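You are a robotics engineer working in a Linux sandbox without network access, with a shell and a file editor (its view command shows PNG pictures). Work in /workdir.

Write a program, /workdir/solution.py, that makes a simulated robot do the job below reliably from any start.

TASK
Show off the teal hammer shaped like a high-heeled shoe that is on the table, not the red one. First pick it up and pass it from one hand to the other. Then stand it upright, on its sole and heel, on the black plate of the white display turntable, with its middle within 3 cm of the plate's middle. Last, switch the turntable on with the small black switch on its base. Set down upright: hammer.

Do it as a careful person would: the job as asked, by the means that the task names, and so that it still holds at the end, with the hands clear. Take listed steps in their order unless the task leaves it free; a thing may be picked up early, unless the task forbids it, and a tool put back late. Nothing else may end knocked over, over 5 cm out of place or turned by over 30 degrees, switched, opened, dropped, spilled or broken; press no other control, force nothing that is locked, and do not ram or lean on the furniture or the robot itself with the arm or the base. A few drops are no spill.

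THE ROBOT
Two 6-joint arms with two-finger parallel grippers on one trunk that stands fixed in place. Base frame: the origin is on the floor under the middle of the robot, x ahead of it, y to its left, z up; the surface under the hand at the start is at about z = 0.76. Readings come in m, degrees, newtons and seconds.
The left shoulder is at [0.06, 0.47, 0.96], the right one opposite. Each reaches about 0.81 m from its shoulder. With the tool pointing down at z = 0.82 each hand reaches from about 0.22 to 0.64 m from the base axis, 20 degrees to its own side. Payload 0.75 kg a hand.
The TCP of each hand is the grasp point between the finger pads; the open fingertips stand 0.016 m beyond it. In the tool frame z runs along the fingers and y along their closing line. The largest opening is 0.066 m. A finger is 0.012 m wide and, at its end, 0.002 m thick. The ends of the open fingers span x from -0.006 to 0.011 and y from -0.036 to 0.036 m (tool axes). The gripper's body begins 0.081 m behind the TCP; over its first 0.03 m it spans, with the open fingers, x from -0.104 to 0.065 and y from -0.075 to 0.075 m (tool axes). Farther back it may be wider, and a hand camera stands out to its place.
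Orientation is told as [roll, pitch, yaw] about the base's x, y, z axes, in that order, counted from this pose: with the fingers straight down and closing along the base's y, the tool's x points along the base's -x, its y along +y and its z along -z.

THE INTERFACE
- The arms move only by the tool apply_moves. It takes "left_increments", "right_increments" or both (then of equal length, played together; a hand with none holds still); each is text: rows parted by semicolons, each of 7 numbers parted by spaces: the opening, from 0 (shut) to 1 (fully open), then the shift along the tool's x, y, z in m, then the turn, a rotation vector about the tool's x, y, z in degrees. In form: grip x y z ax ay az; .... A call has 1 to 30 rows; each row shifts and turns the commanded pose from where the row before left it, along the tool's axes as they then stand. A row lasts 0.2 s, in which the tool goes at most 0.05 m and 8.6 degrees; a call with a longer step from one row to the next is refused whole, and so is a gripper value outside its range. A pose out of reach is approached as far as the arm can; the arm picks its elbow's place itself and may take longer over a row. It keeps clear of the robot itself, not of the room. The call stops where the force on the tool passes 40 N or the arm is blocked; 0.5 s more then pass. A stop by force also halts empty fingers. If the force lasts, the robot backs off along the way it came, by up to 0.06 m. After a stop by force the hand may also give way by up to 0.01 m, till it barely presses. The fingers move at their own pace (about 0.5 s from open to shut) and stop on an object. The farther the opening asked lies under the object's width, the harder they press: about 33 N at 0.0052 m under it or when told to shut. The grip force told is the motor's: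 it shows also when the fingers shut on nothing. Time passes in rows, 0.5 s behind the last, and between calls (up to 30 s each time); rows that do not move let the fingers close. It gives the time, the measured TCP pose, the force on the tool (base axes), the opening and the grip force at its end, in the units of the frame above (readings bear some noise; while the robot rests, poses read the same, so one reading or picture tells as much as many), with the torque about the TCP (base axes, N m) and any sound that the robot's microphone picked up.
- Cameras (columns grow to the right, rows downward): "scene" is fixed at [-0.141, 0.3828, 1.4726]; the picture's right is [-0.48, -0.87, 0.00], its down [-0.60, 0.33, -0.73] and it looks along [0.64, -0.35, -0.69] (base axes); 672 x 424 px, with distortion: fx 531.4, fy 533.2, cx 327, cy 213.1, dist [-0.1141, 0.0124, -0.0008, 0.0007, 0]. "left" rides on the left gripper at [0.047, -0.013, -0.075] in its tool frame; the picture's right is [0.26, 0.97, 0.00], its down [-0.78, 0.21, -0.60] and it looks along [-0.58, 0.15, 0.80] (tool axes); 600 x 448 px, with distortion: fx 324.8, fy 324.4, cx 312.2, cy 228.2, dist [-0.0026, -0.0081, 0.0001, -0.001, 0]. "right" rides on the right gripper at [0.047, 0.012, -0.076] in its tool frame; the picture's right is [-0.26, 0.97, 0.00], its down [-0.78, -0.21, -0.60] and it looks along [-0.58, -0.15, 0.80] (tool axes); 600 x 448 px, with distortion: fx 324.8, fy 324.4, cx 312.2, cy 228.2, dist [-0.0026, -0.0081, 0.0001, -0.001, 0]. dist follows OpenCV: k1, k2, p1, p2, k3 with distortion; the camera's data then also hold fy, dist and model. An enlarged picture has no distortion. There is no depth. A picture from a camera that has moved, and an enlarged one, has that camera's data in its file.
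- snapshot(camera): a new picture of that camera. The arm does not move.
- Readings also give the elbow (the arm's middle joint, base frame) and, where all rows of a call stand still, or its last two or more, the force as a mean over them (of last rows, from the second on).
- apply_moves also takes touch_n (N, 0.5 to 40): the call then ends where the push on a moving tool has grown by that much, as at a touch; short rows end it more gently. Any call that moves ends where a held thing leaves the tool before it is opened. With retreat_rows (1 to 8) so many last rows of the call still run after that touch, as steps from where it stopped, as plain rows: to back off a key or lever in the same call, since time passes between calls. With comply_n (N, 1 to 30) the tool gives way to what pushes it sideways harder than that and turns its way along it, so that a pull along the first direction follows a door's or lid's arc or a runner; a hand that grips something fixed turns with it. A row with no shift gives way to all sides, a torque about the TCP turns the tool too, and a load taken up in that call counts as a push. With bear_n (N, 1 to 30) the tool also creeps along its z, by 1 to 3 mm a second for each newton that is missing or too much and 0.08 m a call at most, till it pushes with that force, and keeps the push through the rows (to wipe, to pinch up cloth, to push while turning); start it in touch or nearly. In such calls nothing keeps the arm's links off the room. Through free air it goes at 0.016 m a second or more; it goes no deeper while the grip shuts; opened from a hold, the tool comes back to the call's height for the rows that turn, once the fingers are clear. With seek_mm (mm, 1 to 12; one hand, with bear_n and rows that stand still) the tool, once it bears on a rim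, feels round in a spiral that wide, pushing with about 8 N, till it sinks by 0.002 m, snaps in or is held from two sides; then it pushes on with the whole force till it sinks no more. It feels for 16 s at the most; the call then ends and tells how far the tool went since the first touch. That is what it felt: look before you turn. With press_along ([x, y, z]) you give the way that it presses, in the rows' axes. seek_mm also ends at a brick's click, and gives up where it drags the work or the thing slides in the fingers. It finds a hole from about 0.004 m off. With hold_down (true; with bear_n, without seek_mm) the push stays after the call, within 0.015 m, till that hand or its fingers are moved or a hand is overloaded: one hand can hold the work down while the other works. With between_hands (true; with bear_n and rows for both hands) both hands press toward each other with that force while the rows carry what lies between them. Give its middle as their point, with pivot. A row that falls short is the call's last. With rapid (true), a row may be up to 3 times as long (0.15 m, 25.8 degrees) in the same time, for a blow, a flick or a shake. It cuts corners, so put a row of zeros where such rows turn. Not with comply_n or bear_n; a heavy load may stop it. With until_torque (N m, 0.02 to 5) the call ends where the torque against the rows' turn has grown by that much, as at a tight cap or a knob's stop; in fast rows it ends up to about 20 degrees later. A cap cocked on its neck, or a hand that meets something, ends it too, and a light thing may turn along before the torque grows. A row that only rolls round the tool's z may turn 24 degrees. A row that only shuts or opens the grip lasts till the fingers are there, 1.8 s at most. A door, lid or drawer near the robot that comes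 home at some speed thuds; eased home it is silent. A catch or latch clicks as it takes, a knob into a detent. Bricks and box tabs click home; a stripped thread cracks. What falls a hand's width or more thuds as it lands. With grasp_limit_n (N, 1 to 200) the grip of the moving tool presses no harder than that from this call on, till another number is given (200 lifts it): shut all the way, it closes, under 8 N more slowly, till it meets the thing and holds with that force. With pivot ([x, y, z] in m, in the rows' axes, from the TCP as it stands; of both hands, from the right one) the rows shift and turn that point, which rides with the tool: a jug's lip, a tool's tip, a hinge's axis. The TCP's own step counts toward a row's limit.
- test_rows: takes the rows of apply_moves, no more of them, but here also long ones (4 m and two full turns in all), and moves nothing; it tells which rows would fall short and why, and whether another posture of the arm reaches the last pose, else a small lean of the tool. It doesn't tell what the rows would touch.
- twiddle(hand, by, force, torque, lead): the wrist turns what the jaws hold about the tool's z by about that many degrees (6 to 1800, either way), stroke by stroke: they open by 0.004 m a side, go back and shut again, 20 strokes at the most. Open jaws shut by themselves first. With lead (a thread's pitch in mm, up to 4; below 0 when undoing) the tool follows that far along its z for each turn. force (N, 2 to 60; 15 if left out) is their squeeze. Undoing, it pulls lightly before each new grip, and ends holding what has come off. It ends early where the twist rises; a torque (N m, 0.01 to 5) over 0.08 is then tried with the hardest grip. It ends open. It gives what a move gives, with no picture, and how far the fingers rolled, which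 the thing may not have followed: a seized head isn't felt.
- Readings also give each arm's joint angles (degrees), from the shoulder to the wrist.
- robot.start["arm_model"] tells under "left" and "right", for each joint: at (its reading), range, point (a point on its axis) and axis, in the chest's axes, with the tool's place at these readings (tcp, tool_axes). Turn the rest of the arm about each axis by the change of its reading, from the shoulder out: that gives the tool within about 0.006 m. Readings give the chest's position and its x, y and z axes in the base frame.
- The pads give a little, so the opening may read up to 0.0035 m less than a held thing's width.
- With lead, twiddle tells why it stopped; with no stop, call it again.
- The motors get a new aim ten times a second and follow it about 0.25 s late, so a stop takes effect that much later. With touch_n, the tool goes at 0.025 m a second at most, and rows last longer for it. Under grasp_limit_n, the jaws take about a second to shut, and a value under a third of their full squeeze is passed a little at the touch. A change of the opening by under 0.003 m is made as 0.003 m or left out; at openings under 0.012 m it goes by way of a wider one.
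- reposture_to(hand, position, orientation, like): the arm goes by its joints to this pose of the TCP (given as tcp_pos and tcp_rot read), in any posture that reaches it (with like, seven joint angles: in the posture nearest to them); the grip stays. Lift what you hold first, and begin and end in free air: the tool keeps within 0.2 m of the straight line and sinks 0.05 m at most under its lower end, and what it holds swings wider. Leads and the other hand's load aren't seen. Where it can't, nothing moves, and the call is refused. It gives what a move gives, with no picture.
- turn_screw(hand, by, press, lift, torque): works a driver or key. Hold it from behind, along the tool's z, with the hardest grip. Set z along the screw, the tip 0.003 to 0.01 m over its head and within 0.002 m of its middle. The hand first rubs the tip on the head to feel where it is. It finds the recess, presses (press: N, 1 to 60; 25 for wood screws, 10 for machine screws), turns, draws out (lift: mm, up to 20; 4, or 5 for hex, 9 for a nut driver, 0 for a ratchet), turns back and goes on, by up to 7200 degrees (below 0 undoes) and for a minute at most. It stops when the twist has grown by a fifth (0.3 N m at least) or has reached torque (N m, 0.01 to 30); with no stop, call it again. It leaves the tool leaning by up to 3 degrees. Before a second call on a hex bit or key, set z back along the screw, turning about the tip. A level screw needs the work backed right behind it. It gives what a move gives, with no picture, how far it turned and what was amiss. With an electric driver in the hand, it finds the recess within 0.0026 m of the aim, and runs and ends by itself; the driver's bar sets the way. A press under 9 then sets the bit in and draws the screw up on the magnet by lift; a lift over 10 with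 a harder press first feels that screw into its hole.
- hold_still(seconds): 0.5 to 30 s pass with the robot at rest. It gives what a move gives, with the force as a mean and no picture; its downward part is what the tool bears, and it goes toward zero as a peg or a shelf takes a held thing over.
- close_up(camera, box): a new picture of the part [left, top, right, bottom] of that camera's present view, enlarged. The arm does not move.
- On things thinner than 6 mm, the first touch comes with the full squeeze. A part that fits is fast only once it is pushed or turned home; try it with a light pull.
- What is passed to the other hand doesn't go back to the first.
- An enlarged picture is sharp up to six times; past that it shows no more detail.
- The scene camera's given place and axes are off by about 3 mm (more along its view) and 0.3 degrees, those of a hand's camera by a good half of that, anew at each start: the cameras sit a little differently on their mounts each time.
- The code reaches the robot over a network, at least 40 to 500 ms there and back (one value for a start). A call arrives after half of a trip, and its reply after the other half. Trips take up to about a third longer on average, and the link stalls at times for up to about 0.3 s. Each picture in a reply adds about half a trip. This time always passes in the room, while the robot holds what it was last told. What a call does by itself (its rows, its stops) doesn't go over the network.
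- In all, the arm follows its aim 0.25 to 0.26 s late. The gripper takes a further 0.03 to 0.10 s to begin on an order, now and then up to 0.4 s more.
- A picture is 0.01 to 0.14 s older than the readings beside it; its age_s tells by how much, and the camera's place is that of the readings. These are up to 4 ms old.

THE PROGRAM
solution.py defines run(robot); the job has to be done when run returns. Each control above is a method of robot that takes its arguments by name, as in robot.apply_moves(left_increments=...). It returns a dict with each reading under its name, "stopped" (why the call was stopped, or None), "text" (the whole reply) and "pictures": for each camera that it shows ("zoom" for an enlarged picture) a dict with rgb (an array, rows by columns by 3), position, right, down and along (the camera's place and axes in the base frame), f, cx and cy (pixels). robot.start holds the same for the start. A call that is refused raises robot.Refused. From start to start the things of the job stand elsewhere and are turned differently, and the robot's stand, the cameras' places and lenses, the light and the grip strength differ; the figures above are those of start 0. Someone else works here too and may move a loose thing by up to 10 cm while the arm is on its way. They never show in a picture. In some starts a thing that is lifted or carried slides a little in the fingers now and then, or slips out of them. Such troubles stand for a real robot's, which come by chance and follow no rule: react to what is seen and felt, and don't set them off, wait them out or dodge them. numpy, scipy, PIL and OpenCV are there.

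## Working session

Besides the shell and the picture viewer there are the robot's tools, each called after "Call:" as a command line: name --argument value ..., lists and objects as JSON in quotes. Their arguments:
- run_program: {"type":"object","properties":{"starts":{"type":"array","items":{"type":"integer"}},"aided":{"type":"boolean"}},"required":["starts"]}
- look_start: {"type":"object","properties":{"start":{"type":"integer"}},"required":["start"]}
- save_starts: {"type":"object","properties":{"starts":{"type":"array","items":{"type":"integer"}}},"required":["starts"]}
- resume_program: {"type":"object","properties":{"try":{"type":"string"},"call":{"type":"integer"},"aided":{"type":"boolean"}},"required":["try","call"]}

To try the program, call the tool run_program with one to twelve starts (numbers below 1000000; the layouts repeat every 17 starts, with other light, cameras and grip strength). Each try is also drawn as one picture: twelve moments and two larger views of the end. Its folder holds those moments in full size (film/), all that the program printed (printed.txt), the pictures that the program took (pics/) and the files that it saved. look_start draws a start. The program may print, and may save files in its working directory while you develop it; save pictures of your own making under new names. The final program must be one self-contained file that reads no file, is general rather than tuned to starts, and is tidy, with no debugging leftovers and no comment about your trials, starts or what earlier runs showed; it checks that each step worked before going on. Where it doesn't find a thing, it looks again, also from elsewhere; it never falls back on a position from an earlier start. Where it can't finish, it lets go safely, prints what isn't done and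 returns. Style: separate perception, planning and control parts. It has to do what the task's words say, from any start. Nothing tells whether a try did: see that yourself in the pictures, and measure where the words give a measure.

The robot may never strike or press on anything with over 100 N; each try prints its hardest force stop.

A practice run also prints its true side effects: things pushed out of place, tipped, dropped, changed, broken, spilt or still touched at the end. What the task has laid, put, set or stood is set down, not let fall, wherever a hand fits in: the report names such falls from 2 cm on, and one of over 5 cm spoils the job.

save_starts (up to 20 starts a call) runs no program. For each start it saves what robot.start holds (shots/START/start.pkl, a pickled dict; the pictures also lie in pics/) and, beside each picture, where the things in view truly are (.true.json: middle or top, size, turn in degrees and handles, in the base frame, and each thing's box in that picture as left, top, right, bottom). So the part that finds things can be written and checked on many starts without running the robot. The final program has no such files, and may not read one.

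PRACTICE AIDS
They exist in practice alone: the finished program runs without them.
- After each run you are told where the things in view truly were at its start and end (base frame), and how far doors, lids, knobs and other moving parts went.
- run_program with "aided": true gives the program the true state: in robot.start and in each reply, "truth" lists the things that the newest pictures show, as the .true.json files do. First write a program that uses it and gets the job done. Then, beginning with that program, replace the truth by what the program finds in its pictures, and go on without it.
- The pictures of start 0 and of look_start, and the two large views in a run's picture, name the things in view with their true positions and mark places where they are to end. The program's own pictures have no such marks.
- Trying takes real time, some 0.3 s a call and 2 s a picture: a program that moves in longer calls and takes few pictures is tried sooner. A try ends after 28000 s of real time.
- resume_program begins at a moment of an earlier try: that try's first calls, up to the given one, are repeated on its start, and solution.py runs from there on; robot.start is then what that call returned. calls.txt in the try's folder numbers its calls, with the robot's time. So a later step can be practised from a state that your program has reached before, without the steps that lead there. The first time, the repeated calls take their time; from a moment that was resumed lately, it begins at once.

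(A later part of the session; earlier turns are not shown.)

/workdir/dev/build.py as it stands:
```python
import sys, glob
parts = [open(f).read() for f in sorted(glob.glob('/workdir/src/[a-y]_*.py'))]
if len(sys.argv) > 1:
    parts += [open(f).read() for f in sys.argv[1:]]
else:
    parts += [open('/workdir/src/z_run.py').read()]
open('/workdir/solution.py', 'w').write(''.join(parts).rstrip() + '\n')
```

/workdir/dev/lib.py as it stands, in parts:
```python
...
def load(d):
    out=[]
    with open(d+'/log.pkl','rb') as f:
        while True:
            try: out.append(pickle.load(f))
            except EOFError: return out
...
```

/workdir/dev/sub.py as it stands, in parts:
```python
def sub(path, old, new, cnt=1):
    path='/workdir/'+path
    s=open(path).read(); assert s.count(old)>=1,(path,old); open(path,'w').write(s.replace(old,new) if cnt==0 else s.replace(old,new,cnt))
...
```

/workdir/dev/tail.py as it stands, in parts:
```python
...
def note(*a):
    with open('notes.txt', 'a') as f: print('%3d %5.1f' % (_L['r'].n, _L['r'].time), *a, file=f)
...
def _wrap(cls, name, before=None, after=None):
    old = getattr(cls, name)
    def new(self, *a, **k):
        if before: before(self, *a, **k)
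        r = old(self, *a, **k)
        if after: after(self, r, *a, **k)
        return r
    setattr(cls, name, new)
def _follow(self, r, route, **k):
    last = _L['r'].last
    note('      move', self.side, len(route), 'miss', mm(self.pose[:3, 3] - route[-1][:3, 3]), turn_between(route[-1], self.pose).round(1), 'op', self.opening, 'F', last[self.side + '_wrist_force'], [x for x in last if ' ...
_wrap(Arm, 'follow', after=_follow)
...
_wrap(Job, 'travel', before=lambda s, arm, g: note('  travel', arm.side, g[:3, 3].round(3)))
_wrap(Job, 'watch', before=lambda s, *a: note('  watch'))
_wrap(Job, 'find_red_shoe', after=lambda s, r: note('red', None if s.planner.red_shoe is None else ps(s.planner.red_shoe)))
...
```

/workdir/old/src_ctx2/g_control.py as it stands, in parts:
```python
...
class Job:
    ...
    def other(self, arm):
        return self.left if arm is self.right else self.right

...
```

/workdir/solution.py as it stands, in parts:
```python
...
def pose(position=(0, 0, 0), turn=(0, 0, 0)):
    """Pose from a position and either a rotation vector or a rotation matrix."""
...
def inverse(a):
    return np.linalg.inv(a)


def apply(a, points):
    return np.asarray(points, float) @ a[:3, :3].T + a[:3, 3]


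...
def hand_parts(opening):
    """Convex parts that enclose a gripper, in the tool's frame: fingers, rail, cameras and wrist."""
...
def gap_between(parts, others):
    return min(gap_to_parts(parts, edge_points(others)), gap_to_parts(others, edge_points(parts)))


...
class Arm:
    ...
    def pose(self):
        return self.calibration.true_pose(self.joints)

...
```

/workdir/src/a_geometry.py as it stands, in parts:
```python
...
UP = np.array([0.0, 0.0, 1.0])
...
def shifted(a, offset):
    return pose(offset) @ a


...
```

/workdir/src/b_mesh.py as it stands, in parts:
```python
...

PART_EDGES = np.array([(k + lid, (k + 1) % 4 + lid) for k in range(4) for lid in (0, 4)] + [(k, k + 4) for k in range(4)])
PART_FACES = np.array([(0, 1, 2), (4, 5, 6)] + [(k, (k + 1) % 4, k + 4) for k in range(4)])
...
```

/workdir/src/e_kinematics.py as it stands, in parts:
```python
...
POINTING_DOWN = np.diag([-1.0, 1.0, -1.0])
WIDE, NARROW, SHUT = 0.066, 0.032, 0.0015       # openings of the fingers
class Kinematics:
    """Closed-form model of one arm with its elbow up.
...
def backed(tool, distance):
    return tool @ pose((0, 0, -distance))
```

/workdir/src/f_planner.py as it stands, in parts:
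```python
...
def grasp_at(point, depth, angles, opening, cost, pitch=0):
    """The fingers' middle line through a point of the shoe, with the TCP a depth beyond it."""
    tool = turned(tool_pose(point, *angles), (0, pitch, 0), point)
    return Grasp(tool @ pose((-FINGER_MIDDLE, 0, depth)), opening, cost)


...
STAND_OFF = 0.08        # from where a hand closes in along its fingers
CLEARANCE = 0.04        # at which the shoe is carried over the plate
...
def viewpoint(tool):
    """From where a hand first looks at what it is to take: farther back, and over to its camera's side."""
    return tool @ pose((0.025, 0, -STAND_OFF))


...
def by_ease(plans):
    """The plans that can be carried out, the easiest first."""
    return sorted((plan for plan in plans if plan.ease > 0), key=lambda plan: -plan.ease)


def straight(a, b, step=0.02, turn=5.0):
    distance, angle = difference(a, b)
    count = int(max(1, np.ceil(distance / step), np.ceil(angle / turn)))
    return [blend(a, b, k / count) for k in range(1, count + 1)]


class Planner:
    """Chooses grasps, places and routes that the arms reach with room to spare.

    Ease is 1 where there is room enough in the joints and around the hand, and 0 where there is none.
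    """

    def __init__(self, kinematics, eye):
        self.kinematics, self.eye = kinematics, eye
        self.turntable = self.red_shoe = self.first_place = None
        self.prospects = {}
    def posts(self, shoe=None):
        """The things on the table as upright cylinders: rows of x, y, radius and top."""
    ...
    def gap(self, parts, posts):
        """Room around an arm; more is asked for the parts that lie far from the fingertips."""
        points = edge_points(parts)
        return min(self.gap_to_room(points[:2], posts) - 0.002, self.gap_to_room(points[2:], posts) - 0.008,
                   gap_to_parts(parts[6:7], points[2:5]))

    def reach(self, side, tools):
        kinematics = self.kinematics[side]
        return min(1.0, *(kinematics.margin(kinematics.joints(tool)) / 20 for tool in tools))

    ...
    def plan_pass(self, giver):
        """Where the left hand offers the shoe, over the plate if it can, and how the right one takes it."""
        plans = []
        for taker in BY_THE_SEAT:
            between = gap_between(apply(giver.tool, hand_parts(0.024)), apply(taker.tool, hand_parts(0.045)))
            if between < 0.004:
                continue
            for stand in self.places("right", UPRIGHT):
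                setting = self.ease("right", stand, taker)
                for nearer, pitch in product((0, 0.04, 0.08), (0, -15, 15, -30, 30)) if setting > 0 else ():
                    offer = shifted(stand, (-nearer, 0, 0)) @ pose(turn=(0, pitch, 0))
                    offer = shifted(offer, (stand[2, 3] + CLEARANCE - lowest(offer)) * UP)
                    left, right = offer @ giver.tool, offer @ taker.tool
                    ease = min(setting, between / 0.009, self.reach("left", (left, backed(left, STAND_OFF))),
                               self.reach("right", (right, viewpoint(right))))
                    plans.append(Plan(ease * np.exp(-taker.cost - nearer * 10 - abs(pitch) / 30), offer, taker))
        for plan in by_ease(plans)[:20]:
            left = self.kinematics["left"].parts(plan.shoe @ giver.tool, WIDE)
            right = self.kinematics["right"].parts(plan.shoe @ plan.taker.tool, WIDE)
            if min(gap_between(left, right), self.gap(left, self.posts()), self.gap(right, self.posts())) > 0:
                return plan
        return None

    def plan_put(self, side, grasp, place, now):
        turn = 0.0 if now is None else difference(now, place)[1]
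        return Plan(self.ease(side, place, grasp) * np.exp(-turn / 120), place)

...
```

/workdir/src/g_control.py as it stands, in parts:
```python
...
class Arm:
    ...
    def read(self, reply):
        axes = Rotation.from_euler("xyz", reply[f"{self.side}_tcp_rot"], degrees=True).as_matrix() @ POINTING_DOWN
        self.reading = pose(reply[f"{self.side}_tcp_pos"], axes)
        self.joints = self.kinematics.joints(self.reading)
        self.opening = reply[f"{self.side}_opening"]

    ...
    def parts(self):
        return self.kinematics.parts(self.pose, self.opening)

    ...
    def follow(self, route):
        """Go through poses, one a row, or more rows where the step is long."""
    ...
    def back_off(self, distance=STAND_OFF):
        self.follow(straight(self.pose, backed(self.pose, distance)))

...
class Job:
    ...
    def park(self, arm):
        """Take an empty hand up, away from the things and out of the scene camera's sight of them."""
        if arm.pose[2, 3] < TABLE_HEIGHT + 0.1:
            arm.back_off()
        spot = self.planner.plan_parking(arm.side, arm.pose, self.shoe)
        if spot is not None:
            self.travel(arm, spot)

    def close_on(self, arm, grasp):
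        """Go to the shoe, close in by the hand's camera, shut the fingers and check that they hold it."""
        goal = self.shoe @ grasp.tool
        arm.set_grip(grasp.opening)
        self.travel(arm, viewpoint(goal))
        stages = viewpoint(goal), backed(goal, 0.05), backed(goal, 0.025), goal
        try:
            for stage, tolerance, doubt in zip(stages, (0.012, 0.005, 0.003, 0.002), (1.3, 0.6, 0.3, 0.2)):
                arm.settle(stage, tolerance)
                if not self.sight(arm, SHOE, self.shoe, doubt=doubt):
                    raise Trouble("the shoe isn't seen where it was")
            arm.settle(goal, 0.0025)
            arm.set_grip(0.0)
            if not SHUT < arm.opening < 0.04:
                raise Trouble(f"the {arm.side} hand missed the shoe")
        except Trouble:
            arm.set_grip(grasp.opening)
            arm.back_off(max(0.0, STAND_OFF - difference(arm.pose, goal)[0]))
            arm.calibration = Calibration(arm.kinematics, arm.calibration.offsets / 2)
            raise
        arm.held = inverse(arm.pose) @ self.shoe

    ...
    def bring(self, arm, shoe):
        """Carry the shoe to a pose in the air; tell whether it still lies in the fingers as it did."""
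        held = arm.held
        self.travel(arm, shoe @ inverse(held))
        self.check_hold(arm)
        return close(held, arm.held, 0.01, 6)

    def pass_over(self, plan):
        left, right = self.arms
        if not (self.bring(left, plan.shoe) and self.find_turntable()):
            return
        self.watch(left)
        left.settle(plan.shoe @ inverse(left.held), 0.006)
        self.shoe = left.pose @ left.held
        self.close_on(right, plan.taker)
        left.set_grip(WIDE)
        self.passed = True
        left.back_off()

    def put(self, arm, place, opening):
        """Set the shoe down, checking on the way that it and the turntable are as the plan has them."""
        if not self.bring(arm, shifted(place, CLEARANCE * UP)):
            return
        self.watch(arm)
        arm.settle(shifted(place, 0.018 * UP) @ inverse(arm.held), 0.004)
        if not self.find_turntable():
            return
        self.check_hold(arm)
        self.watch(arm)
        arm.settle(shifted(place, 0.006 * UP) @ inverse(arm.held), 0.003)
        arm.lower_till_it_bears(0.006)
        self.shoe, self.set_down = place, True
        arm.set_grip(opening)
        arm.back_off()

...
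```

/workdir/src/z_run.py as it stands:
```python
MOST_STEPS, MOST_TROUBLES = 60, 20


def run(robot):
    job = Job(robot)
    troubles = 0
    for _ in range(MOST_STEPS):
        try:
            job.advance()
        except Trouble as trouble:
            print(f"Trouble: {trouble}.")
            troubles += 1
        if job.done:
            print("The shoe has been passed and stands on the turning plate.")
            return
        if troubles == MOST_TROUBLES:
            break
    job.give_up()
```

View /tmp/m517.png

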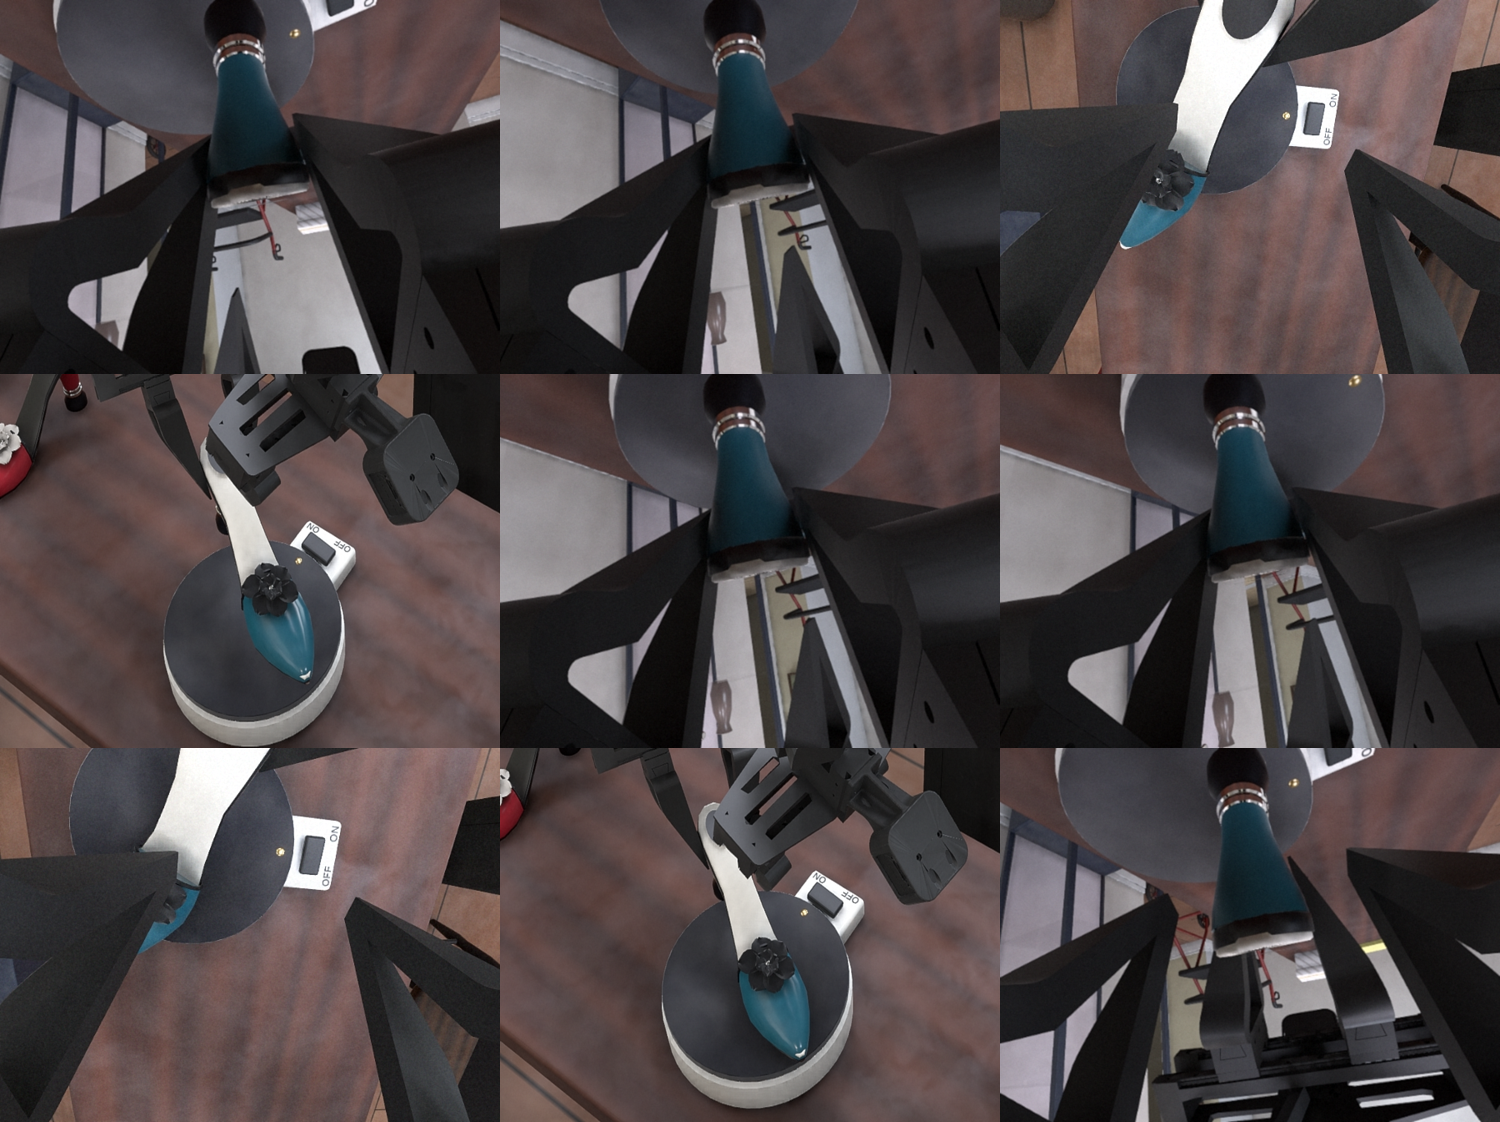

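View /workdir/runs/028_start517/film/06_47s.png

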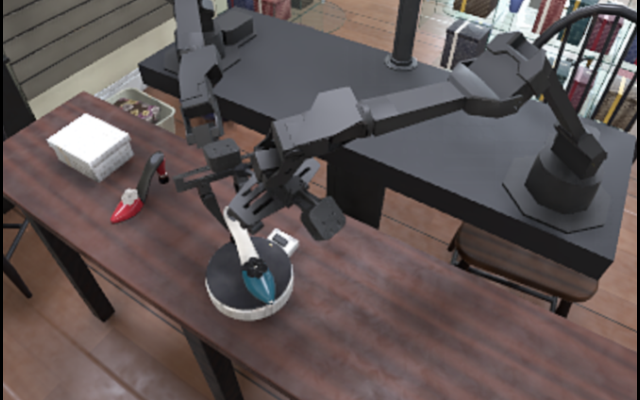

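```bash
cd /workdir && cat dev/lib.py | head -40; cat dev/t_starts.py | head -60; cat dev/sub.py; cat > /tmp/g517.py <<'E'
import sys,json,numpy as np
sys.path.insert(0,'/workdir')
from solution import *
np.set_printoptions(precision=4,suppress=True)
def cam(side):
    if side=='left': p=[0.047,-0.013,-0.075];r=[0.26,0.97,0];d=[-0.78,0.21,-0.6];a=[-0.58,0.15,0.8]
    else: p=[0.047,0.012,-0.076];r=[-0.26,0.97,0];d=[-0.78,-0.21,-0.6];a=[-0.58,-0.15,0.8]
    return pose(p,Rotation.from_matrix(np.column_stack([r,d,a])).as_matrix())
def tool(n,run='028_start517'):
    j=json.load(open(f'/workdir/runs/{run}/pics/{n}.json'))
    return pose(j['position'],Rotation.from_matrix(np.column_stack([j['right'],j['down'],j['along']])).as_matrix())@inverse(cam(n.split('_')[1]))
for l,r in (('024_left','037_right'),('046_left','042_right'),('046_left','045_right'),('057_left','054_right'),('057_left','056_right'),('065_left','064_right')):
    L,R=tool(l),tool(r)
    a,b=apply(L,hand_parts(0.066)),apply(R,hand_parts(0.028))
    print(l,r,L[:3,3],R[:3,3],'gap',gap_between(a,b))
    print(np.array([[gap_between(a[i:i+1],b[k:k+1]) for k in range(6)] for i in range(6)])*1000)
E
python3 /tmp/g517.py
```

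```text
import glob, os
_ns = {}
for f in sorted(glob.glob('/workdir/src/[a-y]_*.py')):
    exec(compile(open(f).read(), f, 'exec'), globals())
np.set_printoptions(precision=4, suppress=True, linewidth=160)
def draw(view, mesh, T, scale=1, img=None):
    img = view.rgb.copy() if img is None else img
    if scale != 1 and img.shape == view.rgb.shape: img = cv2.resize(img, None, fx=scale, fy=scale, interpolation=cv2.INTER_CUBIC)
    C = inverse(view.pose) @ T
    o = outline(mesh, C, view, 400)
    if o is not None and len(o.points):
        for p, t in zip(view.distorted(view.pixels(apply(C, o.points))), o.colours):
            q = (p + 0.5) * scale - 0.5
            cv2.circle(img, (int(round(q[0])), int(round(q[1]))), 1, {TEAL:(255,255,0),WHITE:(255,0,255),GREY:(0,255,0),BLACK:(0,255,255),RED:(0,255,255)}[t], -1)
    return img
def sheet(imgs, path, cols=3):
    h = max(i.shape[0] for i in imgs); w = max(i.shape[1] for i in imgs)
    W = np.zeros((h * ((len(imgs) + cols - 1) // cols), w * cols, 3), np.uint8)
    for j, i in enumerate(imgs): W[h*(j//cols):h*(j//cols)+i.shape[0], w*(j%cols):w*(j%cols)+i.shape[1]] = i
    cv2.imwrite(path, W[..., ::-1])
import pickle
def load(d):
    out=[]
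    with open(d+'/log.pkl','rb') as f:
        while True:
            try: out.append(pickle.load(f))
            except EOFError: return out
def thing(reply, name):
    c = [t for t in reply['truth'] if t['name'] == name]
    return max(c, key=lambda t: t.get('centre', [0,0])[1]) if c else None
def last(k=1): return sorted(glob.glob('/workdir/runs/*'), key=os.path.getmtime)[-k]
def text(img, s):
    cv2.putText(img, s, (5, 18), cv2.FONT_HERSHEY_SIMPLEX, 0.55, (255, 255, 0), 1, cv2.LINE_AA); return img
exec(open('/workdir/dev/lib.py').read())
import json,multiprocessing as mp
def one(d):
    cv2.setNumThreads(1)
    st=pickle.load(open(d+'/start.pkl','rb'))
    class R: start=st
    arms=[Arm(R,'left'),Arm(R,'right')]
    v=View(st['pictures']['scene'],screens=np.concatenate([a.parts() for a in arms]))
    T=json.load(open(glob.glob(d+'/**/*scene*.true.json',recursive=True)[0])); T=T if isinstance(T,list) else next(x for x in T.values() if isinstance(x,list))
    t=[x for x in T if x['name']=='shoe hammer' and x['centre'][1]>0]
    tt=search_turntable(v); f=search_shoe(v,tt.pose)
    if not t: return d,None,f.match
    return d,(apply(f.pose,SHOE.middle)-t[0]['centre'])*1000,f.match,f.shown,heading(f.pose[:3,0]),angle_between(f.pose[:3,2],UP)
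if __name__=='__main__':
    with mp.Pool(2) as p:
        for r in p.map(one,sorted(glob.glob('/workdir/shots/*'))):
            if r[1] is None or np.linalg.norm(r[1])>11 or r[2]<0.8 or abs(r[4])>2 or r[5]>1: print(r)
def sub(path, old, new, cnt=1):
    path='/workdir/'+path
    s=open(path).read(); assert s.count(old)>=1,(path,old); open(path,'w').write(s.replace(old,new) if cnt==0 else s.replace(old,new,cnt))
def between(path, start, end, new):
    path='/workdir/'+path
    s=open(path).read(); a=s.index(start); b=s.index(end,a) if end else len(s); open(path,'w').write(s[:a]+new+s[b:])
024_left 037_right [0.4824 0.0406 0.8815] [ 0.4722 -0.0063  0.8947] gap 0.009166030414835963
[[ 24.8489  41.6321  53.5416  80.2388  34.2522  78.9778]
 [ 48.6332  24.404   47.0086  77.9273  31.1967  75.9587]
 [ 46.4817  44.6704  44.1162  87.0646  21.378   57.4695]
 [ 22.2402  20.2616  23.4823  58.3591   9.166   40.7492]
 [ 80.9877  78.6948  90.6563 146.645   63.2188 104.9777]
 [ 64.6435  60.8858  64.9322  99.1492  15.989   66.0134]]
046_left 042_right [0.4851 0.0737 0.9527] [ 0.4729 -0.0047  0.8935] gap 0.0022682391474430352
[[ 62.1156  60.8388  70.5102 117.1643  25.5973  78.8562]
 [ 62.1156  60.8388  67.4547 114.5073  25.3412  75.402 ]
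 [ 95.7451  93.6882  80.7334 132.9473  24.6456  89.2036]
 [ 80.7451  78.6882  59.7888 117.9473   2.2682  59.2036]
 [120.6064 119.021  131.6595 158.2547  69.6856 143.6856]
 [125.7451 123.6882 101.307  162.9473  42.7015  96.1354]]
046_left 045_right [0.4851 0.0737 0.9527] [0.4967 0.0072 0.9132] gap -0.012125762446368427
[[ 38.7167  64.0465  40.7526  76.37    34.39    54.2924]
 [ 38.7167  47.3787  61.065   92.9902  13.7818  70.5432]
 [ 65.9883  71.8399  51.0749 106.3534   6.7215  61.9488]
 [ 49.249   52.8135  35.5755  91.3534 -12.1258  38.693 ]
 [ 96.0282 106.9945  99.7045 139.204   47.6674 105.2096]
 [ 96.7611 101.034   73.1893 136.3534  22.0918  73.693 ]]
057_left 054_right [0.4797 0.0747 0.9181] [ 0.4948 -0.0006  0.8757] gap -0.012222969870481992
[[ 46.1892  70.7106  40.4153  83.427   33.4698  55.234 ]
 [ 46.4947  53.6904  62.3086  99.1154  15.0952  72.7089]
 [ 68.1516  73.4003  52.7881 104.7371   7.4016  65.3279]
 [ 50.9576  54.2684  37.0585  89.1504 -12.223   40.7629]
 [ 98.7008 108.9424 102.0252 147.023   44.4116 110.9224]
 [ 98.8559  99.2684  75.4999 134.1504  24.0262  75.7629]]
057_left 056_right [0.4797 0.0747 0.9181] [ 0.4924 -0.0053  0.8783] gap -0.011321387062784183
[[ 48.1702  71.684   43.5987  85.5044  34.9657  57.4952]
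 [ 50.4877  59.1067  63.9087 102.4361  15.3314  73.7064]
 [ 65.2608  76.4821  52.5404 103.9969   8.405   63.7969]
 [ 50.1996  51.617   36.0564  84.0385 -11.3214  41.7217]
 [100.0632 112.542  105.1373 151.9125  44.0486 111.5379]
 [ 95.2608  96.617   70.8976 129.0385  22.7677  77.9815]]
065_left 064_right [0.4795 0.0742 0.9184] [ 0.4933 -0.0058  0.8709] gap -0.011321274750528243
[[ 46.9252  72.2283  44.5446  88.9138  36.1972  55.6861]
 [ 50.7952  58.4272  65.2715 105.8337  17.8725  72.23  ]
 [ 71.0214  75.864   56.8448 108.6371   9.1418  69.2431]
 [ 54.7004  58.452   38.0427  93.6371 -11.3213  42.6524]
 [103.5444 115.2374 103.9499 149.718   46.3042 115.7922]
 [103.6636 105.1004  79.7265 138.6371  28.4472  77.6524]]
```

```bash
cd /workdir && cat > dev/gaps.py <<'E'
exec(open('/workdir/dev/lib.py').read())
import sys
def tool(r,side):
    axes = Rotation.from_euler("xyz", r[f"{side}_tcp_rot"], degrees=True).as_matrix() @ POINTING_DOWN
    return pose(r[f"{side}_tcp_pos"], axes)
for d in sorted(sum((glob.glob(f'/workdir/runs/{p}*') for p in sys.argv[1:]),[])):
    if not os.path.exists(d+'/log.pkl'): continue
    L=load(d); st=L[0][3]
    K={s:Kinematics(st,s) for s in('left','right')}
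    notes=open(d+'/notes.txt').read().splitlines()
    marks=[(int(l.split()[0]),l.split()[2]) for l in notes if len(l.split())>2 and l.split()[2] in('PICK','PASS','PUT','SWITCH')]
    res={}
    for n,(_,name,a,r) in enumerate(L):
        if name!='apply_moves': continue
        g=gap_between(K['left'].parts(tool(r,'left'),r['left_opening']),K['right'].parts(tool(r,'right'),r['right_opening']))
        ph=[m for k,m in marks if k<n]; ph=ph[-1] if ph else '-'
        if g<res.get(ph,(9,))[0]: res[ph]=(g,n)
    tx=[l for l in notes if 'FOUND tt' in l][0].split('[')[1].split()[:2]
    print(d.split('/')[-1],tx,' '.join(f'{k} {v[0]*1000:.0f}@{v[1]}' for k,v in res.items() if v[0]<0.06))
E
ls runs | sed 's/_start.*//' | uniq -c | tr '\n' ' '; python3 dev/gaps.py 027 021 020 019
```

```text
      1 002       6 003       1 004       2 005       1 006       1 007       1 008       1 010       1 011       6 012       8 013       4 014       4 015       5 016       5 017       5 018       4 019       6 020      12 021      12 022       6 023       8 024       4 025       6 026      12 027      12 028 019_start1 ['0.4655', '0.0445'] PASS 5@39
019_start13 ['0.466', '0.0493'] PASS -6@219 PUT -5@221
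019_start2 ['0.4706', '0.1461'] PASS 6@150 PUT 43@153
019_start7 ['0.5165', '0.0522'] PASS -10@35
020_start1 ['0.4655', '0.0445'] 
020_start13 ['0.466', '0.0492'] PUT 8@99 PASS 7@97
020_start2 ['0.4702', '0.1461'] PASS 10@53 PUT 15@63
020_start4 ['0.4643', '0.0545'] 
020_start6 ['0.4648', '0.0536'] PASS 16@56 PUT 15@70
020_start7 ['0.5164', '0.0522'] PASS 9@54 PUT 2@61
021_start200 ['0.4688', '0.0474'] PASS -10@38 PUT -9@40
021_start201 ['0.4652', '0.0943'] PASS -11@36 PUT -11@38
021_start202 ['0.4741', '0.0554'] PASS -14@38 PUT -11@44
021_start203 ['0.4734', '0.0449'] PASS 3@47 PUT 5@49
021_start204 ['0.4668', '0.1044'] PASS -2@35 PUT 2@37
021_start205 ['0.4675', '0.0492'] PASS 12@43 PUT 54@47
021_start206 ['0.4735', '0.1441'] PASS 7@34 PUT 18@44
021_start207 ['0.478', '0.1049'] PASS 9@34 PUT 9@45
021_start208 ['0.4688', '0.0544'] PASS -19@36 PUT -14@42
021_start209 ['0.4654', '0.1022'] PASS 2@34 PUT 7@36
021_start210 ['0.4706', '0.0493'] PASS 15@31 PUT 14@41
021_start211 ['0.5131', '0.0458'] PASS -11@41 PUT -15@49
027_start108 ['0.471', '0.0536'] PASS 16@31 PUT 13@41
027_start400 ['0.4775', '0.0513'] PASS 7@35 PUT 9@37
027_start401 ['0.4728', '0.0515'] PASS 6@33 PUT 7@37
027_start402 ['0.4649', '0.0444'] PASS 4@40 PUT 8@44
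027_start403 ['0.4689', '0.0484'] PASS 7@43 PUT 47@47
027_start404 ['0.4684', '0.046'] PASS -5@38 PUT -2@40
027_start405 ['0.4672', '0.1029'] PASS -2@36 PUT 6@38
027_start406 ['0.4722', '0.0391'] PASS -17@47 PUT -15@49
027_start407 ['0.4684', '0.0579'] PASS -3@49 PUT 1@56
027_start408 ['0.4658', '0.0993'] PASS 1@34 PUT 7@37
027_start409 ['0.4684', '0.0459'] PASS 7@39 PUT 9@41
027_start410 ['0.4756', '0.1526'] PASS 8@32 PUT 18@38
```

```bash
cd /workdir && cat > dev/t_gap.py <<'E'
exec(open('/workdir/dev/lib.py').read())
H=lambda t,o: apply(t,hand_parts(o))
for gt in (-40,-30,-22,-10,0):
  g=grasp_at((-0.030,0,0.047),0.008,(0,gt,0),WIDE,0).tool
  for tt in (30,36,42,48,58,70):
    t=grasp_at((-0.068,0,0.066),0.007,(0,tt,0),WIDE,0).tool
    at=gap_between(H(g,0.024),H(t,0.045))
    at2=gap_between(H(g,0.066),H(t,0.028))
    app=min(gap_between(H(g,0.024),H(p,WIDE)) for p in straight(viewpoint(t),backed(t,0.05))+straight(backed(t,0.05),t,0.01))
    ret=[]
    for lean in (0,10,20,30):
        e=backed(g@pose(turn=(0,lean,0)),STAND_OFF)
        e2=backed(g@pose(turn=(0,-lean,0)),STAND_OFF)
        e=max((e,e2),key=lambda p:p[0,3])
        gs=[gap_between(H(p,WIDE),H(t,0.028)) for p in straight(g,e,0.01)]
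        ret.append('%4.0f/%4.0f'%(min(gs)*1000,gs[-1]*1000))
    print(gt,tt,'at %4.0f %4.0f approach %4.0f'%(at*1000,at2*1000,app*1000),'retreat',*ret)
E
python3 dev/t_gap.py; grep -h " PASS\|held left" runs/027*/notes.txt | cut -c1-170 | head -60
```

```text
-40 30 at    9   17 approach   14 retreat    8/  16   18/  32   18/  50   18/  71
-40 36 at    9   18 approach   13 retreat   18/  24   18/  42   18/  62   18/  75
-40 42 at    9   18 approach   10 retreat   18/  33   18/  56   18/  71   18/  70
-40 48 at    8   18 approach    9 retreat   18/  48   18/  63   18/  66   18/  64
-40 58 at    9   18 approach    9 retreat   18/  56   18/  59   18/  57   18/  56
-40 70 at    9   18 approach    9 retreat   18/  49   18/  48   18/  54   18/  63
-30 30 at   10   10 approach   10 retreat  -12/  -1    4/  17   12/  33   14/  51
-30 36 at   10   16 approach   11 retreat    2/   7   14/  26   18/  43   18/  63
-30 42 at    9   18 approach    9 retreat   13/  14   18/  35   18/  58   18/  72
-30 48 at    8   17 approach    9 retreat   18/  25   18/  49   18/  64   18/  68
-30 58 at    8   18 approach    8 retreat   18/  48   18/  56   18/  60   18/  57
-30 70 at    8   18 approach    8 retreat   18/  49   18/  50   18/  49   18/  56
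-22 30 at    4    4 approach    4 retreat  -20/ -19   -9/   4    3/  20    6/  38
-22 36 at   10   11 approach   10 retreat  -10/  -9    2/  10   11/  30   12/  49
-22 42 at    7   16 approach    9 retreat   -2/  -1   13/  19   18/  40   18/  61
-22 48 at    8   17 approach    9 retreat    9/  10   18/  31   18/  56   18/  66
-22 58 at    7   17 approach    7 retreat   18/  30   18/  50   18/  59   18/  60
-22 70 at    7   18 approach    6 retreat   18/  44   18/  51   18/  50   18/  50
-10 30 at  -25  -25 approach  -25 retreat  -25/ -18  -24/ -22  -16/   1  -11/  19
-10 36 at  -11  -11 approach  -11 retreat  -24/ -24  -18/ -13   -5/   8    3/  28
-10 42 at    3    3 approach    3 retreat  -20/ -20   -8/  -4    6/  17   11/  37
-10 48 at    7    8 approach    7 retreat  -10/ -10    4/   7   13/  27   16/  52
-10 58 at    5   14 approach    6 retreat    4/   5   16/  26   17/  51   18/  58
-10 70 at    4   14 approach    4 retreat   16/  28   18/  44   18/  51   18/  51
0 30 at  -23  -23 approach  -32 retreat  -24/ -24  -24/ -19  -26/ -21  -29/   3
0 36 at  -29  -29 approach  -31 retreat  -29/ -23  -32/ -24  -27/ -11  -22/  10
0 42 at  -23  -23 approach  -23 retreat  -24/ -24  -23/ -19  -13/  -2   -9/  18
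0 48 at   -9   -9 approach   -9 retreat  -24/ -23  -13/ -10    1/   8    5/  28
0 58 at    1    1 approach    4 retreat  -14/  -9    2/   6   13/  27   16/  52
0 70 at    1    9 approach    3 retreat    6/   6   14/  29   16/  45   17/  52
 17  22.6    held left None [-0.0315 -0.0008  0.0377] [ 0.1 30.3  0.3]
 19  25.2    held left None [-0.0312 -0.0007  0.0383] [-0.1 29.8  0.1]
 19  25.2 PASS 1.0 [0.4733 0.0664 0.8383] [ 0.  0. 80.] [-0.0611  0.      0.0624] [  0. -36.   0.]
 21  31.1    held left None [-0.0312 -0.0028  0.0386] [-0.1 30.1  0.1]
 18  22.9    held left None [-0.0309  0.      0.0384] [-0.3 29.2 -0.3]
 20  25.8    held left None [-0.0306 -0.0004  0.0381] [-0.3 29.  -0.2]
 20  25.8 PASS 0.93 [0.4798 0.0641 0.8405] [ 0.  0. 80.] [-0.0611  0.      0.0624] [  0. -36.   0.]
 22  33.3    held left None [-0.0292 -0.0014  0.0383] [-0.2 29.5 -0.3]
 17  16.2    held left None [-0.0322 -0.0007  0.038 ] [-0.7 29.8  0.3]
 19  18.5    held left None [-0.0322 -0.0005  0.0377] [-0.8 29.6  0.3]
 19  18.5 PASS 1.0 [0.475  0.0643 0.8419] [ 0.  0. 80.] [-0.0611  0.      0.0624] [  0. -36.   0.]
 21  23.7    held left None [-0.0354 -0.0022  0.0349] [-0.6 31.1  0.2]
 20  20.9    held left None [-0.0325 -0.0007  0.0382] [-0.1 30.  -0. ]
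 22  23.4    held left None [-0.0327 -0.0007  0.0379] [-0.4 29.8 -0. ]
 22  23.4 PASS 0.97 [0.4672 0.0572 0.8401] [ 0.  0. 80.] [-0.0611  0.      0.0624] [  0. -36.   0.]
 24  29.2    held left None [-0.0335  0.0011  0.0391] [-0.9 29.9 -0. ]
 27  28.6    held left None [-0.0295 -0.0003  0.0382] [-0.5  9.7  0.4]
 29  31.0    held left None [-0.0255 -0.0001  0.0514] [ 2.  54.5  2.9]
 29  31.0 PASS 0.95 [0.4712 0.0612 0.8399] [ 0.  0. 80.] [-0.0611  0.      0.0624] [  0. -36.   0.]
 31  37.1    held left None [-0.0262 -0.0014  0.0532] [ 2.1 53.7  2.7]
 18  24.5    held left None [-0.0302 -0.0001  0.0386] [ 0.  22.2  0. ]
 20  27.8    held left None [-0.0307 -0.0004  0.0384] [ 0.1 22.3 -0. ]
 20  27.8 PASS 0.96 [0.4684 0.059  0.8411] [ 0.  0. 90.] [-0.0611  0.      0.0624] [  0. -36.   0.]
 22  34.5    held left None [-0.0325 -0.0007  0.039 ] [ 0.  22.4 -0. ]
 18  20.2    held left None [-0.0303 -0.0002  0.0389] [-0.  22.   0.3]
 20  22.6    held left None [-0.0296 -0.0001  0.0394] [-0.5 21.1  0.2]
 20  22.6 PASS 0.95 [0.4737 0.1141 0.8409] [ 0.  0. 60.] [-0.0611  0.      0.0624] [  0. -36.   0.]
 22  26.6    held left None [-0.0312  0.0007  0.0416] [-1.  25.2 -0.4]
 29  38.6    held left None [-0.0279 -0.0005  0.0374] [ 0.  10.3  0.1]
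 31  41.5    held left None [-0.028  -0.0005  0.0374] [-0.1 10.5  0.2]
 31  41.5 PASS 0.43 [0.4344 0.0519 0.8396] [ 0.  0. 80.] [-0.0605  0.      0.0639] [  0. -48.   0.]
 33  46.8    held left None [-0.0307 -0.0015  0.0373] [-0.1 10.6  0.3]
 29  34.2    held left None [-0.0304 -0.0005  0.0383] [-0.  29.8 -0.1]
 31  36.6    held left None [-0.0305 -0.0004  0.038 ] [-0.2 29.4 -0.1]
 31  36.6 PASS 1.0 [0.4707 0.0707 0.8425] [ 0.  0. 80.] [-0.0611  0.      0.0624] [  0. -36.   0.]
 33  41.3    held left None [-0.0353  0.0009  0.0334] [-0.5 33.5  0.3]
 34  41.3    held left None [-0.0361  0.0013  0.0328] [-0.5 34.8  0.8]
 34  41.3 PASS 0.81 [0.4729 0.0701 0.8425] [ 0.  0. 70.] [-0.0615  0.      0.0617] [  0. -30.   0.]
 36  44.1    held left None [-0.0373  0.0012  0.0325] [-0.7 36.5  1.2]
 17  20.2    held left None [-0.0325 -0.001   0.0388] [-0.3 29.7  0. ]
 19  22.3    held left None [-0.0327 -0.0008  0.0529] [-0.6 29.7 -0.3]
 19  22.3 PASS 0.61 [0.4741 0.1092 0.8397] [ 0.  0. 50.] [-0.0611  0.      0.0624] [  0. -36.   0.]
 21  26.1    held left None [-0.0342 -0.0003  0.0529] [ 1.2 29.8  1.5]
 21  22.4    held left None [-0.0308 -0.0005  0.039 ] [-0.1 31.2  0.8]
 23  24.9    held left None [-0.0302 -0.0005  0.0392] [-0.2 30.2  0.5]
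 23  24.9 PASS 1.0 [0.4707 0.0587 0.8402] [ 0.  0. 80.] [-0.0611  0.      0.0624] [  0. -36.   0.]
 25  30.4    held left None [-0.0275  0.0006  0.04  ] [-0.4 30.   0.4]
 18  18.6    held left None [-0.0328 -0.0002  0.0363] [ 0.3 32.4  0.3]
 20  20.9    held left None [-0.0324 -0.0003  0.0367] [ 0.  30.7 -0.1]
 20  20.9 PASS 0.5 [0.4821 0.1639 0.8443] [ 0.  0. 60.] [-0.0607  0.      0.0631] [  0. -42.   0.]
 22  24.6    held left None [-0.0323  0.0006  0.0372] [-0.1 32.   0.1]
```

```bash
cd /workdir && cp -r src old/src_ctx5 && cat dev/t_plan.py; echo ------; cat dev/t_take2.py; echo -----; cat dev/mid.py dev/midr.py; nproc
```

```text
import sys; sys.path.insert(0,'/workdir/dev')
from lib import *
import json, time
s = pickle.load(open('shots/1/start.pkl','rb'))
K={k:Kinematics(s,k) for k in ('left','right')}
def planner(tt,first=(0.45,0.32),yaw=180):
    P=Planner(K,np.array([-0.14,0.38,1.47])); P.turntable=pose((*tt,.76),(0,0,yaw)); P.first_place=np.array(first); return P
def tryit(P,side,S):
    for d in range(3):
        g=P.plan_pick(side,S,d)
        if g is not None: return str(d)
    return '-'
mode=sys.argv[1]
if mode=='tt':
    for x in (0.37,0.42,0.47,0.52,0.55,0.58,0.62):
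        row=[]
        for y in (-0.05,0,0.05,0.1,0.15,0.2,0.25):
            P=planner((x,y)); t=time.time(); p=P.plan_pass(BY_THE_ARCH[0]); pr=P.plan_press(None,True)
            row.append('%s/%s'%('----' if p is None else '%.2f'%p.ease, '-' if pr is None else pr[0][0]))
        print(x,*row)
if mode=='up':
    P=planner((0.47,0.05))
    for x in (0.28,0.35,0.45,0.53,0.58,0.62):
        t=time.time()
        print(x,*[''.join(tryit(P,'left',pose((x,y,.76),(0,0,a))) for a in (-30,0,30)) for y in (0.18,0.28,0.39,0.49)],round(time.time()-t,1))
if mode=='lie':
    P=planner((0.47,0.05))
    for side,spot in (('left',(0.4,0.3,.76)),('left',(0.52,0.33,.76)),('right',(0.47,0.05,.801)),('right',(0.45,-0.09,.76)),('right',(0.47,0.19,.76))):
        for rest in ON_ITS_SIDE:
            t=time.time()
            print(side,spot,''.join(tryit(P,side,pose(spot,(0,0,a))@rest) for a in range(0,360,30)),round(time.time()-t,1),flush=True)
------
exec(open('/workdir/dev/lib.py').read())
import time
GRASPS=GRASPS+[grasp_at((-0.021, 0, 0.0366), -0.009, angles, NARROW, 0.2, pitch=-45) for angles in product((90, -90), (105,120,135), (0, 180))]+[grasp_at((-0.069, 0, 0.024), -0.009, angles, NARROW, 0.6) for angles in product((97.5, -97.5), (72,108,145), (0, 180))]
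C=pickle.load(open('/workdir/dev/cases.pkl','rb')); R=pickle.load(open('/workdir/dev/res.pkl','rb')); done=set()
for c,r in zip(C,R):
    run_=c['name'].split(':')[0]; key=(run_,c['truth']['tilt'],c['truth']['yaw'])
    if key in done or c['truth']['tilt'] in (0,86) or np.linalg.norm(r[4])>0.014: continue
    done.add(key)
    st=pickle.load(open('/workdir/runs/'+run_+'/log.pkl','rb'))[3]
    P=Planner({s:Kinematics(st,s) for s in('left','right')},np.array(st['pictures']['scene']['position'])); P.turntable=c['tt']; P.first_place=np.array([0.45,0.32]); t0=time.time()
    for det in range(3):
        p=P.plan_pick('left',r[-1],det)
        if p: break
    es=[P.ease('left',r[-1],g) for g in GRASPS]
    print(c['name'],key[1:],'m %.2f'%r[2],None if p is None else (det,round(p.ease,2),[i for i,g in enumerate(GRASPS) if g is p.taker]),'best ease',round(max(es),2),int(np.argmax(es)),'%.1fs'%(time.time()-t0))
print(len(BY_THE_ARCH),len(BY_THE_SEAT),len(BY_THE_SOLE),len(BY_THE_HEEL))
for c,r in zip(C,R):
    if c['name'] in('024_start4:56s','024_start6:43s','024_start8:51s'):
        P.turntable=c['tt']; print(c['name'])
        for i,g in enumerate(GRASPS):
            tool=r[-1]@g.tool; re_=P.reach('left',(tool, backed(tool, STAND_OFF), viewpoint(tool), shifted(tool, CLEARANCE * UP)))
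            if re_>0:
                pts=edge_points(P.kinematics['left'].parts(tool,g.opening))
                print('  ',i,round(re_,2),'tilt',round(angle_between(tool[:3,2],-UP)),'fingers %.4f body %.4f'%(P.gap_to_room(pts[:2],P.posts()),P.gap_to_room(pts[2:],P.posts())))
-----
# test only: let the shoe fall once on its way, then go on with the job
DROP_SIDE = 'left'
def _drop_setup(job, robot):
    rng = np.random.default_rng(int(abs(robot.start['left_tcp_pos'][0]) * 1e4 + abs(robot.start['pictures']['scene']['position'][0]) * 1e4) + 1)
    L = job.left if DROP_SIDE == 'left' else job.right
    while L.held is None:
        try: job.advance()
        except Trouble: pass
    if L is job.left:
        S = L.pose @ L.held; plan = job.planner.plan_pass(held_by(inverse(L.held)))
        want = rng.uniform(0.04, 0.13)
        f = min(np.linspace(0, 1, 50), key=lambda f: abs(flat_distance(blend(S, plan.shoe, f)[:3, 3], job.planner.turntable[:3, 3]) - want))
        note('DROP', want, f)
        job.travel(L, blend(S, plan.shoe, f) @ inverse(L.held))
    else:
        note('DROP')
    L.set_grip(WIDE)
def run(robot):
    job = Job(robot); _drop_setup(job, robot)
    for _ in range(16):
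        try: job.advance()
        except Trouble as trouble: print(f"Trouble: {trouble}.")
        if job.done: print('done'); return
    job.give_up()
# test only: let the shoe fall once on its way, then go on with the job
DROP_SIDE = 'right'
def _drop_setup(job, robot):
    rng = np.random.default_rng(int(abs(robot.start['left_tcp_pos'][0]) * 1e4 + abs(robot.start['pictures']['scene']['position'][0]) * 1e4) + 1)
    L = job.left if DROP_SIDE == 'left' else job.right
    while L.held is None:
        try: job.advance()
        except Trouble: pass
    if L is job.left:
        S = L.pose @ L.held; plan = job.planner.plan_pass(held_by(inverse(L.held)))
        want = rng.uniform(0.04, 0.13)
        f = min(np.linspace(0, 1, 50), key=lambda f: abs(flat_distance(blend(S, plan.shoe, f)[:3, 3], job.planner.turntable[:3, 3]) - want))
        note('DROP', want, f)
        job.travel(L, blend(S, plan.shoe, f) @ inverse(L.held))
    else:
        note('DROP')
    L.set_grip(WIDE)
def run(robot):
    job = Job(robot); _drop_setup(job, robot)
    for _ in range(16):
        try: job.advance()
        except Trouble as trouble: print(f"Trouble: {trouble}.")
        if job.done: print('done'); return
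    job.give_up()
2
```

```bash
cd /workdir && (python3 dev/t_plan.py tt; python3 dev/t_plan.py up; python3 dev/t_plan.py lie) > /tmp/before.txt 2>&1
python3 - <<'E'
exec(open('/workdir/dev/sub.py').read())
sub('src/f_planner.py','''class Planner:
''','''def hand_gap(a, b, a_opening, b_opening, parts=slice(None)):
    return gap_between(apply(a, hand_parts(a_opening)[parts]), apply(b, hand_parts(b_opening)[parts]))


def parting(giver, taker):
    """The giver's step back after a pass, in its own frame, and the ease of that: it leans away from the taker."""
    def ease(step):
        gaps = [hand_gap(tool, taker, WIDE, 0.03) for tool in straight(giver, giver @ step, 0.02, 10)]
        return min(1.0, min(gaps) / 0.016, gaps[-1] / 0.04)

    steps = [backed(pose(turn=(0, lean, 0)), STAND_OFF) for lean in (0, 10, -10, 20, -20, 30, -30)]
    step = max(steps, key=ease)
    return step, ease(step)


class Planner:
''')
sub('src/f_planner.py','''            between = gap_between(apply(giver.tool, hand_parts(0.024)), apply(taker.tool, hand_parts(0.045)))
            if between < 0.004:
                continue
''','''            retreat, between = parting(giver.tool, taker.tool)
            between = min(between, hand_gap(giver.tool, taker.tool, 0.024, 0.045) / 0.009,
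                          hand_gap(giver.tool, taker.tool, 0.024, 0.045, BEHIND_THE_FINGERS) / 0.016)
            if between < 0.44:
                continue
''')
sub('src/f_planner.py','''min(setting, between / 0.009, self.reach("left", (left, backed(left, STAND_OFF))),''','''min(setting, between, self.reach("left", (left, left @ retreat)),''')
sub('src/b_mesh.py','''PART_EDGES =''','''BEHIND_THE_FINGERS = slice(2, None)
PART_EDGES =''')
sub('src/g_control.py' if 'def pass_over' in open('/workdir/src/g_control.py').read() else 'src/z_run.py','''        self.passed = True
        left.back_off()
''','''        self.passed = True
        left.follow(straight(left.pose, left.pose @ parting(left.pose, right.pose)[0]))
''')
f='src/g_control.py' if 'def put' in open('/workdir/src/g_control.py').read() else 'src/z_run.py'
sub(f,'''        if not self.bring(arm, shifted(place, CLEARANCE * UP)):
''','''        self.make_room(arm, place @ inverse(arm.held))
        if not self.bring(arm, shifted(place, CLEARANCE * UP)):
''')
sub(f,'''    def close_on(self''','''    def make_room(self, arm, tool):
        """Take the other hand away if it is near where this one is to come down and go back."""
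        tools = shifted(tool, CLEARANCE * UP), tool, backed(tool, STAND_OFF)
        if min(gap_between(arm.kinematics.parts(tool, WIDE), arm.other.parts()) for tool in tools) < 0.025:
            self.park(arm.other)

    def close_on(self''')
E
(python3 dev/t_plan.py tt; python3 dev/t_plan.py up; python3 dev/t_plan.py lie) > /tmp/after.txt 2>&1; paste <(cat /tmp/before.txt) <(cat /tmp/after.txt) | column -t -s$'\t'
```

```text
bash: column: command not found
```

```bash
cat /tmp/before.txt; echo; cat /tmp/after.txt
```

```text
0.37 1.00/l 1.00/l 1.00/l 1.00/l 1.00/l 0.56/l 0.18/l
0.42 0.80/r 1.00/l 1.00/l 1.00/l 0.80/l 0.37/l 0.01/l
0.47 0.56/r 0.85/r 1.00/l 0.96/l 0.56/l 0.12/l ----/l
0.52 0.32/r 0.41/r 0.48/l 0.53/l 0.28/l ----/l ----/l
0.55 0.20/r 0.24/r 0.30/l 0.25/l 0.07/l ----/l ----/l
0.58 0.09/r 0.13/r 0.12/l 0.10/l 0.00/l ----/l ----/l
0.62 ----/r 0.01/r ----/l ----/l ----/l ----/l ----/l
0.28 000 000 000 000 0.8
0.35 000 000 000 000 0.8
0.45 000 000 000 000 0.8
0.53 000 000 000 000 0.5
0.58 111 000 000 000 0.5
0.62 111 111 000 000 0.4
left (0.4, 0.3, 0.76) 000000000000 1.1
left (0.4, 0.3, 0.76) 211111111111 29.8
left (0.52, 0.33, 0.76) 000000000000 0.3
left (0.52, 0.33, 0.76) 111112221111 3.0
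right (0.47, 0.05, 0.801) 000--------0 2.9
right (0.47, 0.05, 0.801) -0000------- 2.9
right (0.45, -0.09, 0.76) 0000000---00 0.6
right (0.45, -0.09, 0.76) 000000---000 0.5
right (0.47, 0.19, 0.76) ------------ 0.6
right (0.47, 0.19, 0.76) ------------ 0.6

0.37 1.00/l 1.00/l 1.00/l 1.00/l 1.00/l 0.56/l 0.18/l
0.42 0.80/r 1.00/l 1.00/l 1.00/l 0.80/l 0.37/l 0.01/l
0.47 0.56/r 0.85/r 1.00/l 0.96/l 0.56/l 0.12/l ----/l
0.52 0.32/r 0.41/r 0.48/l 0.54/l 0.28/l ----/l ----/l
0.55 0.20/r 0.24/r 0.30/l 0.25/l 0.07/l ----/l ----/l
0.58 0.09/r 0.13/r 0.17/l 0.10/l 0.00/l ----/l ----/l
0.62 ----/r 0.01/r ----/l ----/l ----/l ----/l ----/l
0.28 000 000 000 000 0.9
0.35 000 000 000 000 0.8
0.45 000 000 000 000 1.1
0.53 000 000 000 000 0.7
0.58 111 000 000 000 0.7
0.62 111 111 000 000 0.7
left (0.4, 0.3, 0.76) 000000000000 1.3
left (0.4, 0.3, 0.76) 211111111111 31.8
left (0.52, 0.33, 0.76) 000000000000 0.3
left (0.52, 0.33, 0.76) 111112221111 3.0
right (0.47, 0.05, 0.801) 000--------0 2.7
right (0.47, 0.05, 0.801) -0000------- 2.8
right (0.45, -0.09, 0.76) 0000000---00 0.5
right (0.45, -0.09, 0.76) 000000---000 0.5
right (0.47, 0.19, 0.76) ------------ 0.6
right (0.47, 0.19, 0.76) ------------ 0.6
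```

```bash
cd /workdir && python3 - <<'E'
exec(open('/workdir/dev/sub.py').read())
between('src/f_planner.py','''        for plan in by_ease(plans)[:20]:''','''    def plan_put(''','''        return next((plan for plan in by_ease(plans)[:20] if self.has_room(giver, plan)), None)

    def has_room(self, giver, plan):
        """Whether the whole arms keep clear of each other and of the things, in a pass and after it."""
        giving, taking = plan.shoe @ giver.tool, plan.shoe @ plan.taker.tool
        right = self.kinematics["right"].parts(taking, WIDE)
        lefts = [self.kinematics["left"].parts(tool, WIDE) for tool in (giving, giving @ parting(giving, taking)[0])]
        return (all(gap_between(left, right) > 0 for left in lefts)
                and all(self.gap(parts, self.posts()) > 0 for parts in (right, *lefts)))

''')
sub('dev/tail.py',"""'op', self.opening, 'F',""","""'gap', round(gap_between(self.parts(), self.other.parts()) * 1000), 'op', self.opening, 'F',""")
sub('dev/tail.py',"""_wrap(Job, 'watch',""","""_wrap(Job, 'park', before=lambda s, arm: note('  park', arm.side))
_wrap(Job, 'watch',""")
E
(python3 dev/t_plan.py tt; python3 dev/t_plan.py up) ; python3 dev/build.py src/z_run.py dev/tail.py
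```

```text
0.37 1.00/l 1.00/l 1.00/l 1.00/l 1.00/l 0.56/l 0.18/l
0.42 0.80/r 1.00/l 1.00/l 1.00/l 0.80/l 0.37/l 0.01/l
0.47 0.56/r 0.85/r 1.00/l 0.96/l 0.56/l 0.12/l ----/l
0.52 0.32/r 0.41/r 0.48/l 0.54/l 0.28/l ----/l ----/l
0.55 0.20/r 0.24/r 0.30/l 0.25/l 0.07/l ----/l ----/l
0.58 0.09/r 0.13/r 0.17/l 0.10/l 0.00/l ----/l ----/l
0.62 ----/r 0.01/r ----/l ----/l ----/l ----/l ----/l
0.28 000 000 000 000 0.8
0.35 000 000 000 000 0.8
0.45 000 000 000 000 1.1
0.53 000 000 000 000 0.7
0.58 111 000 000 000 0.7
0.62 111 111 000 000 0.6
```

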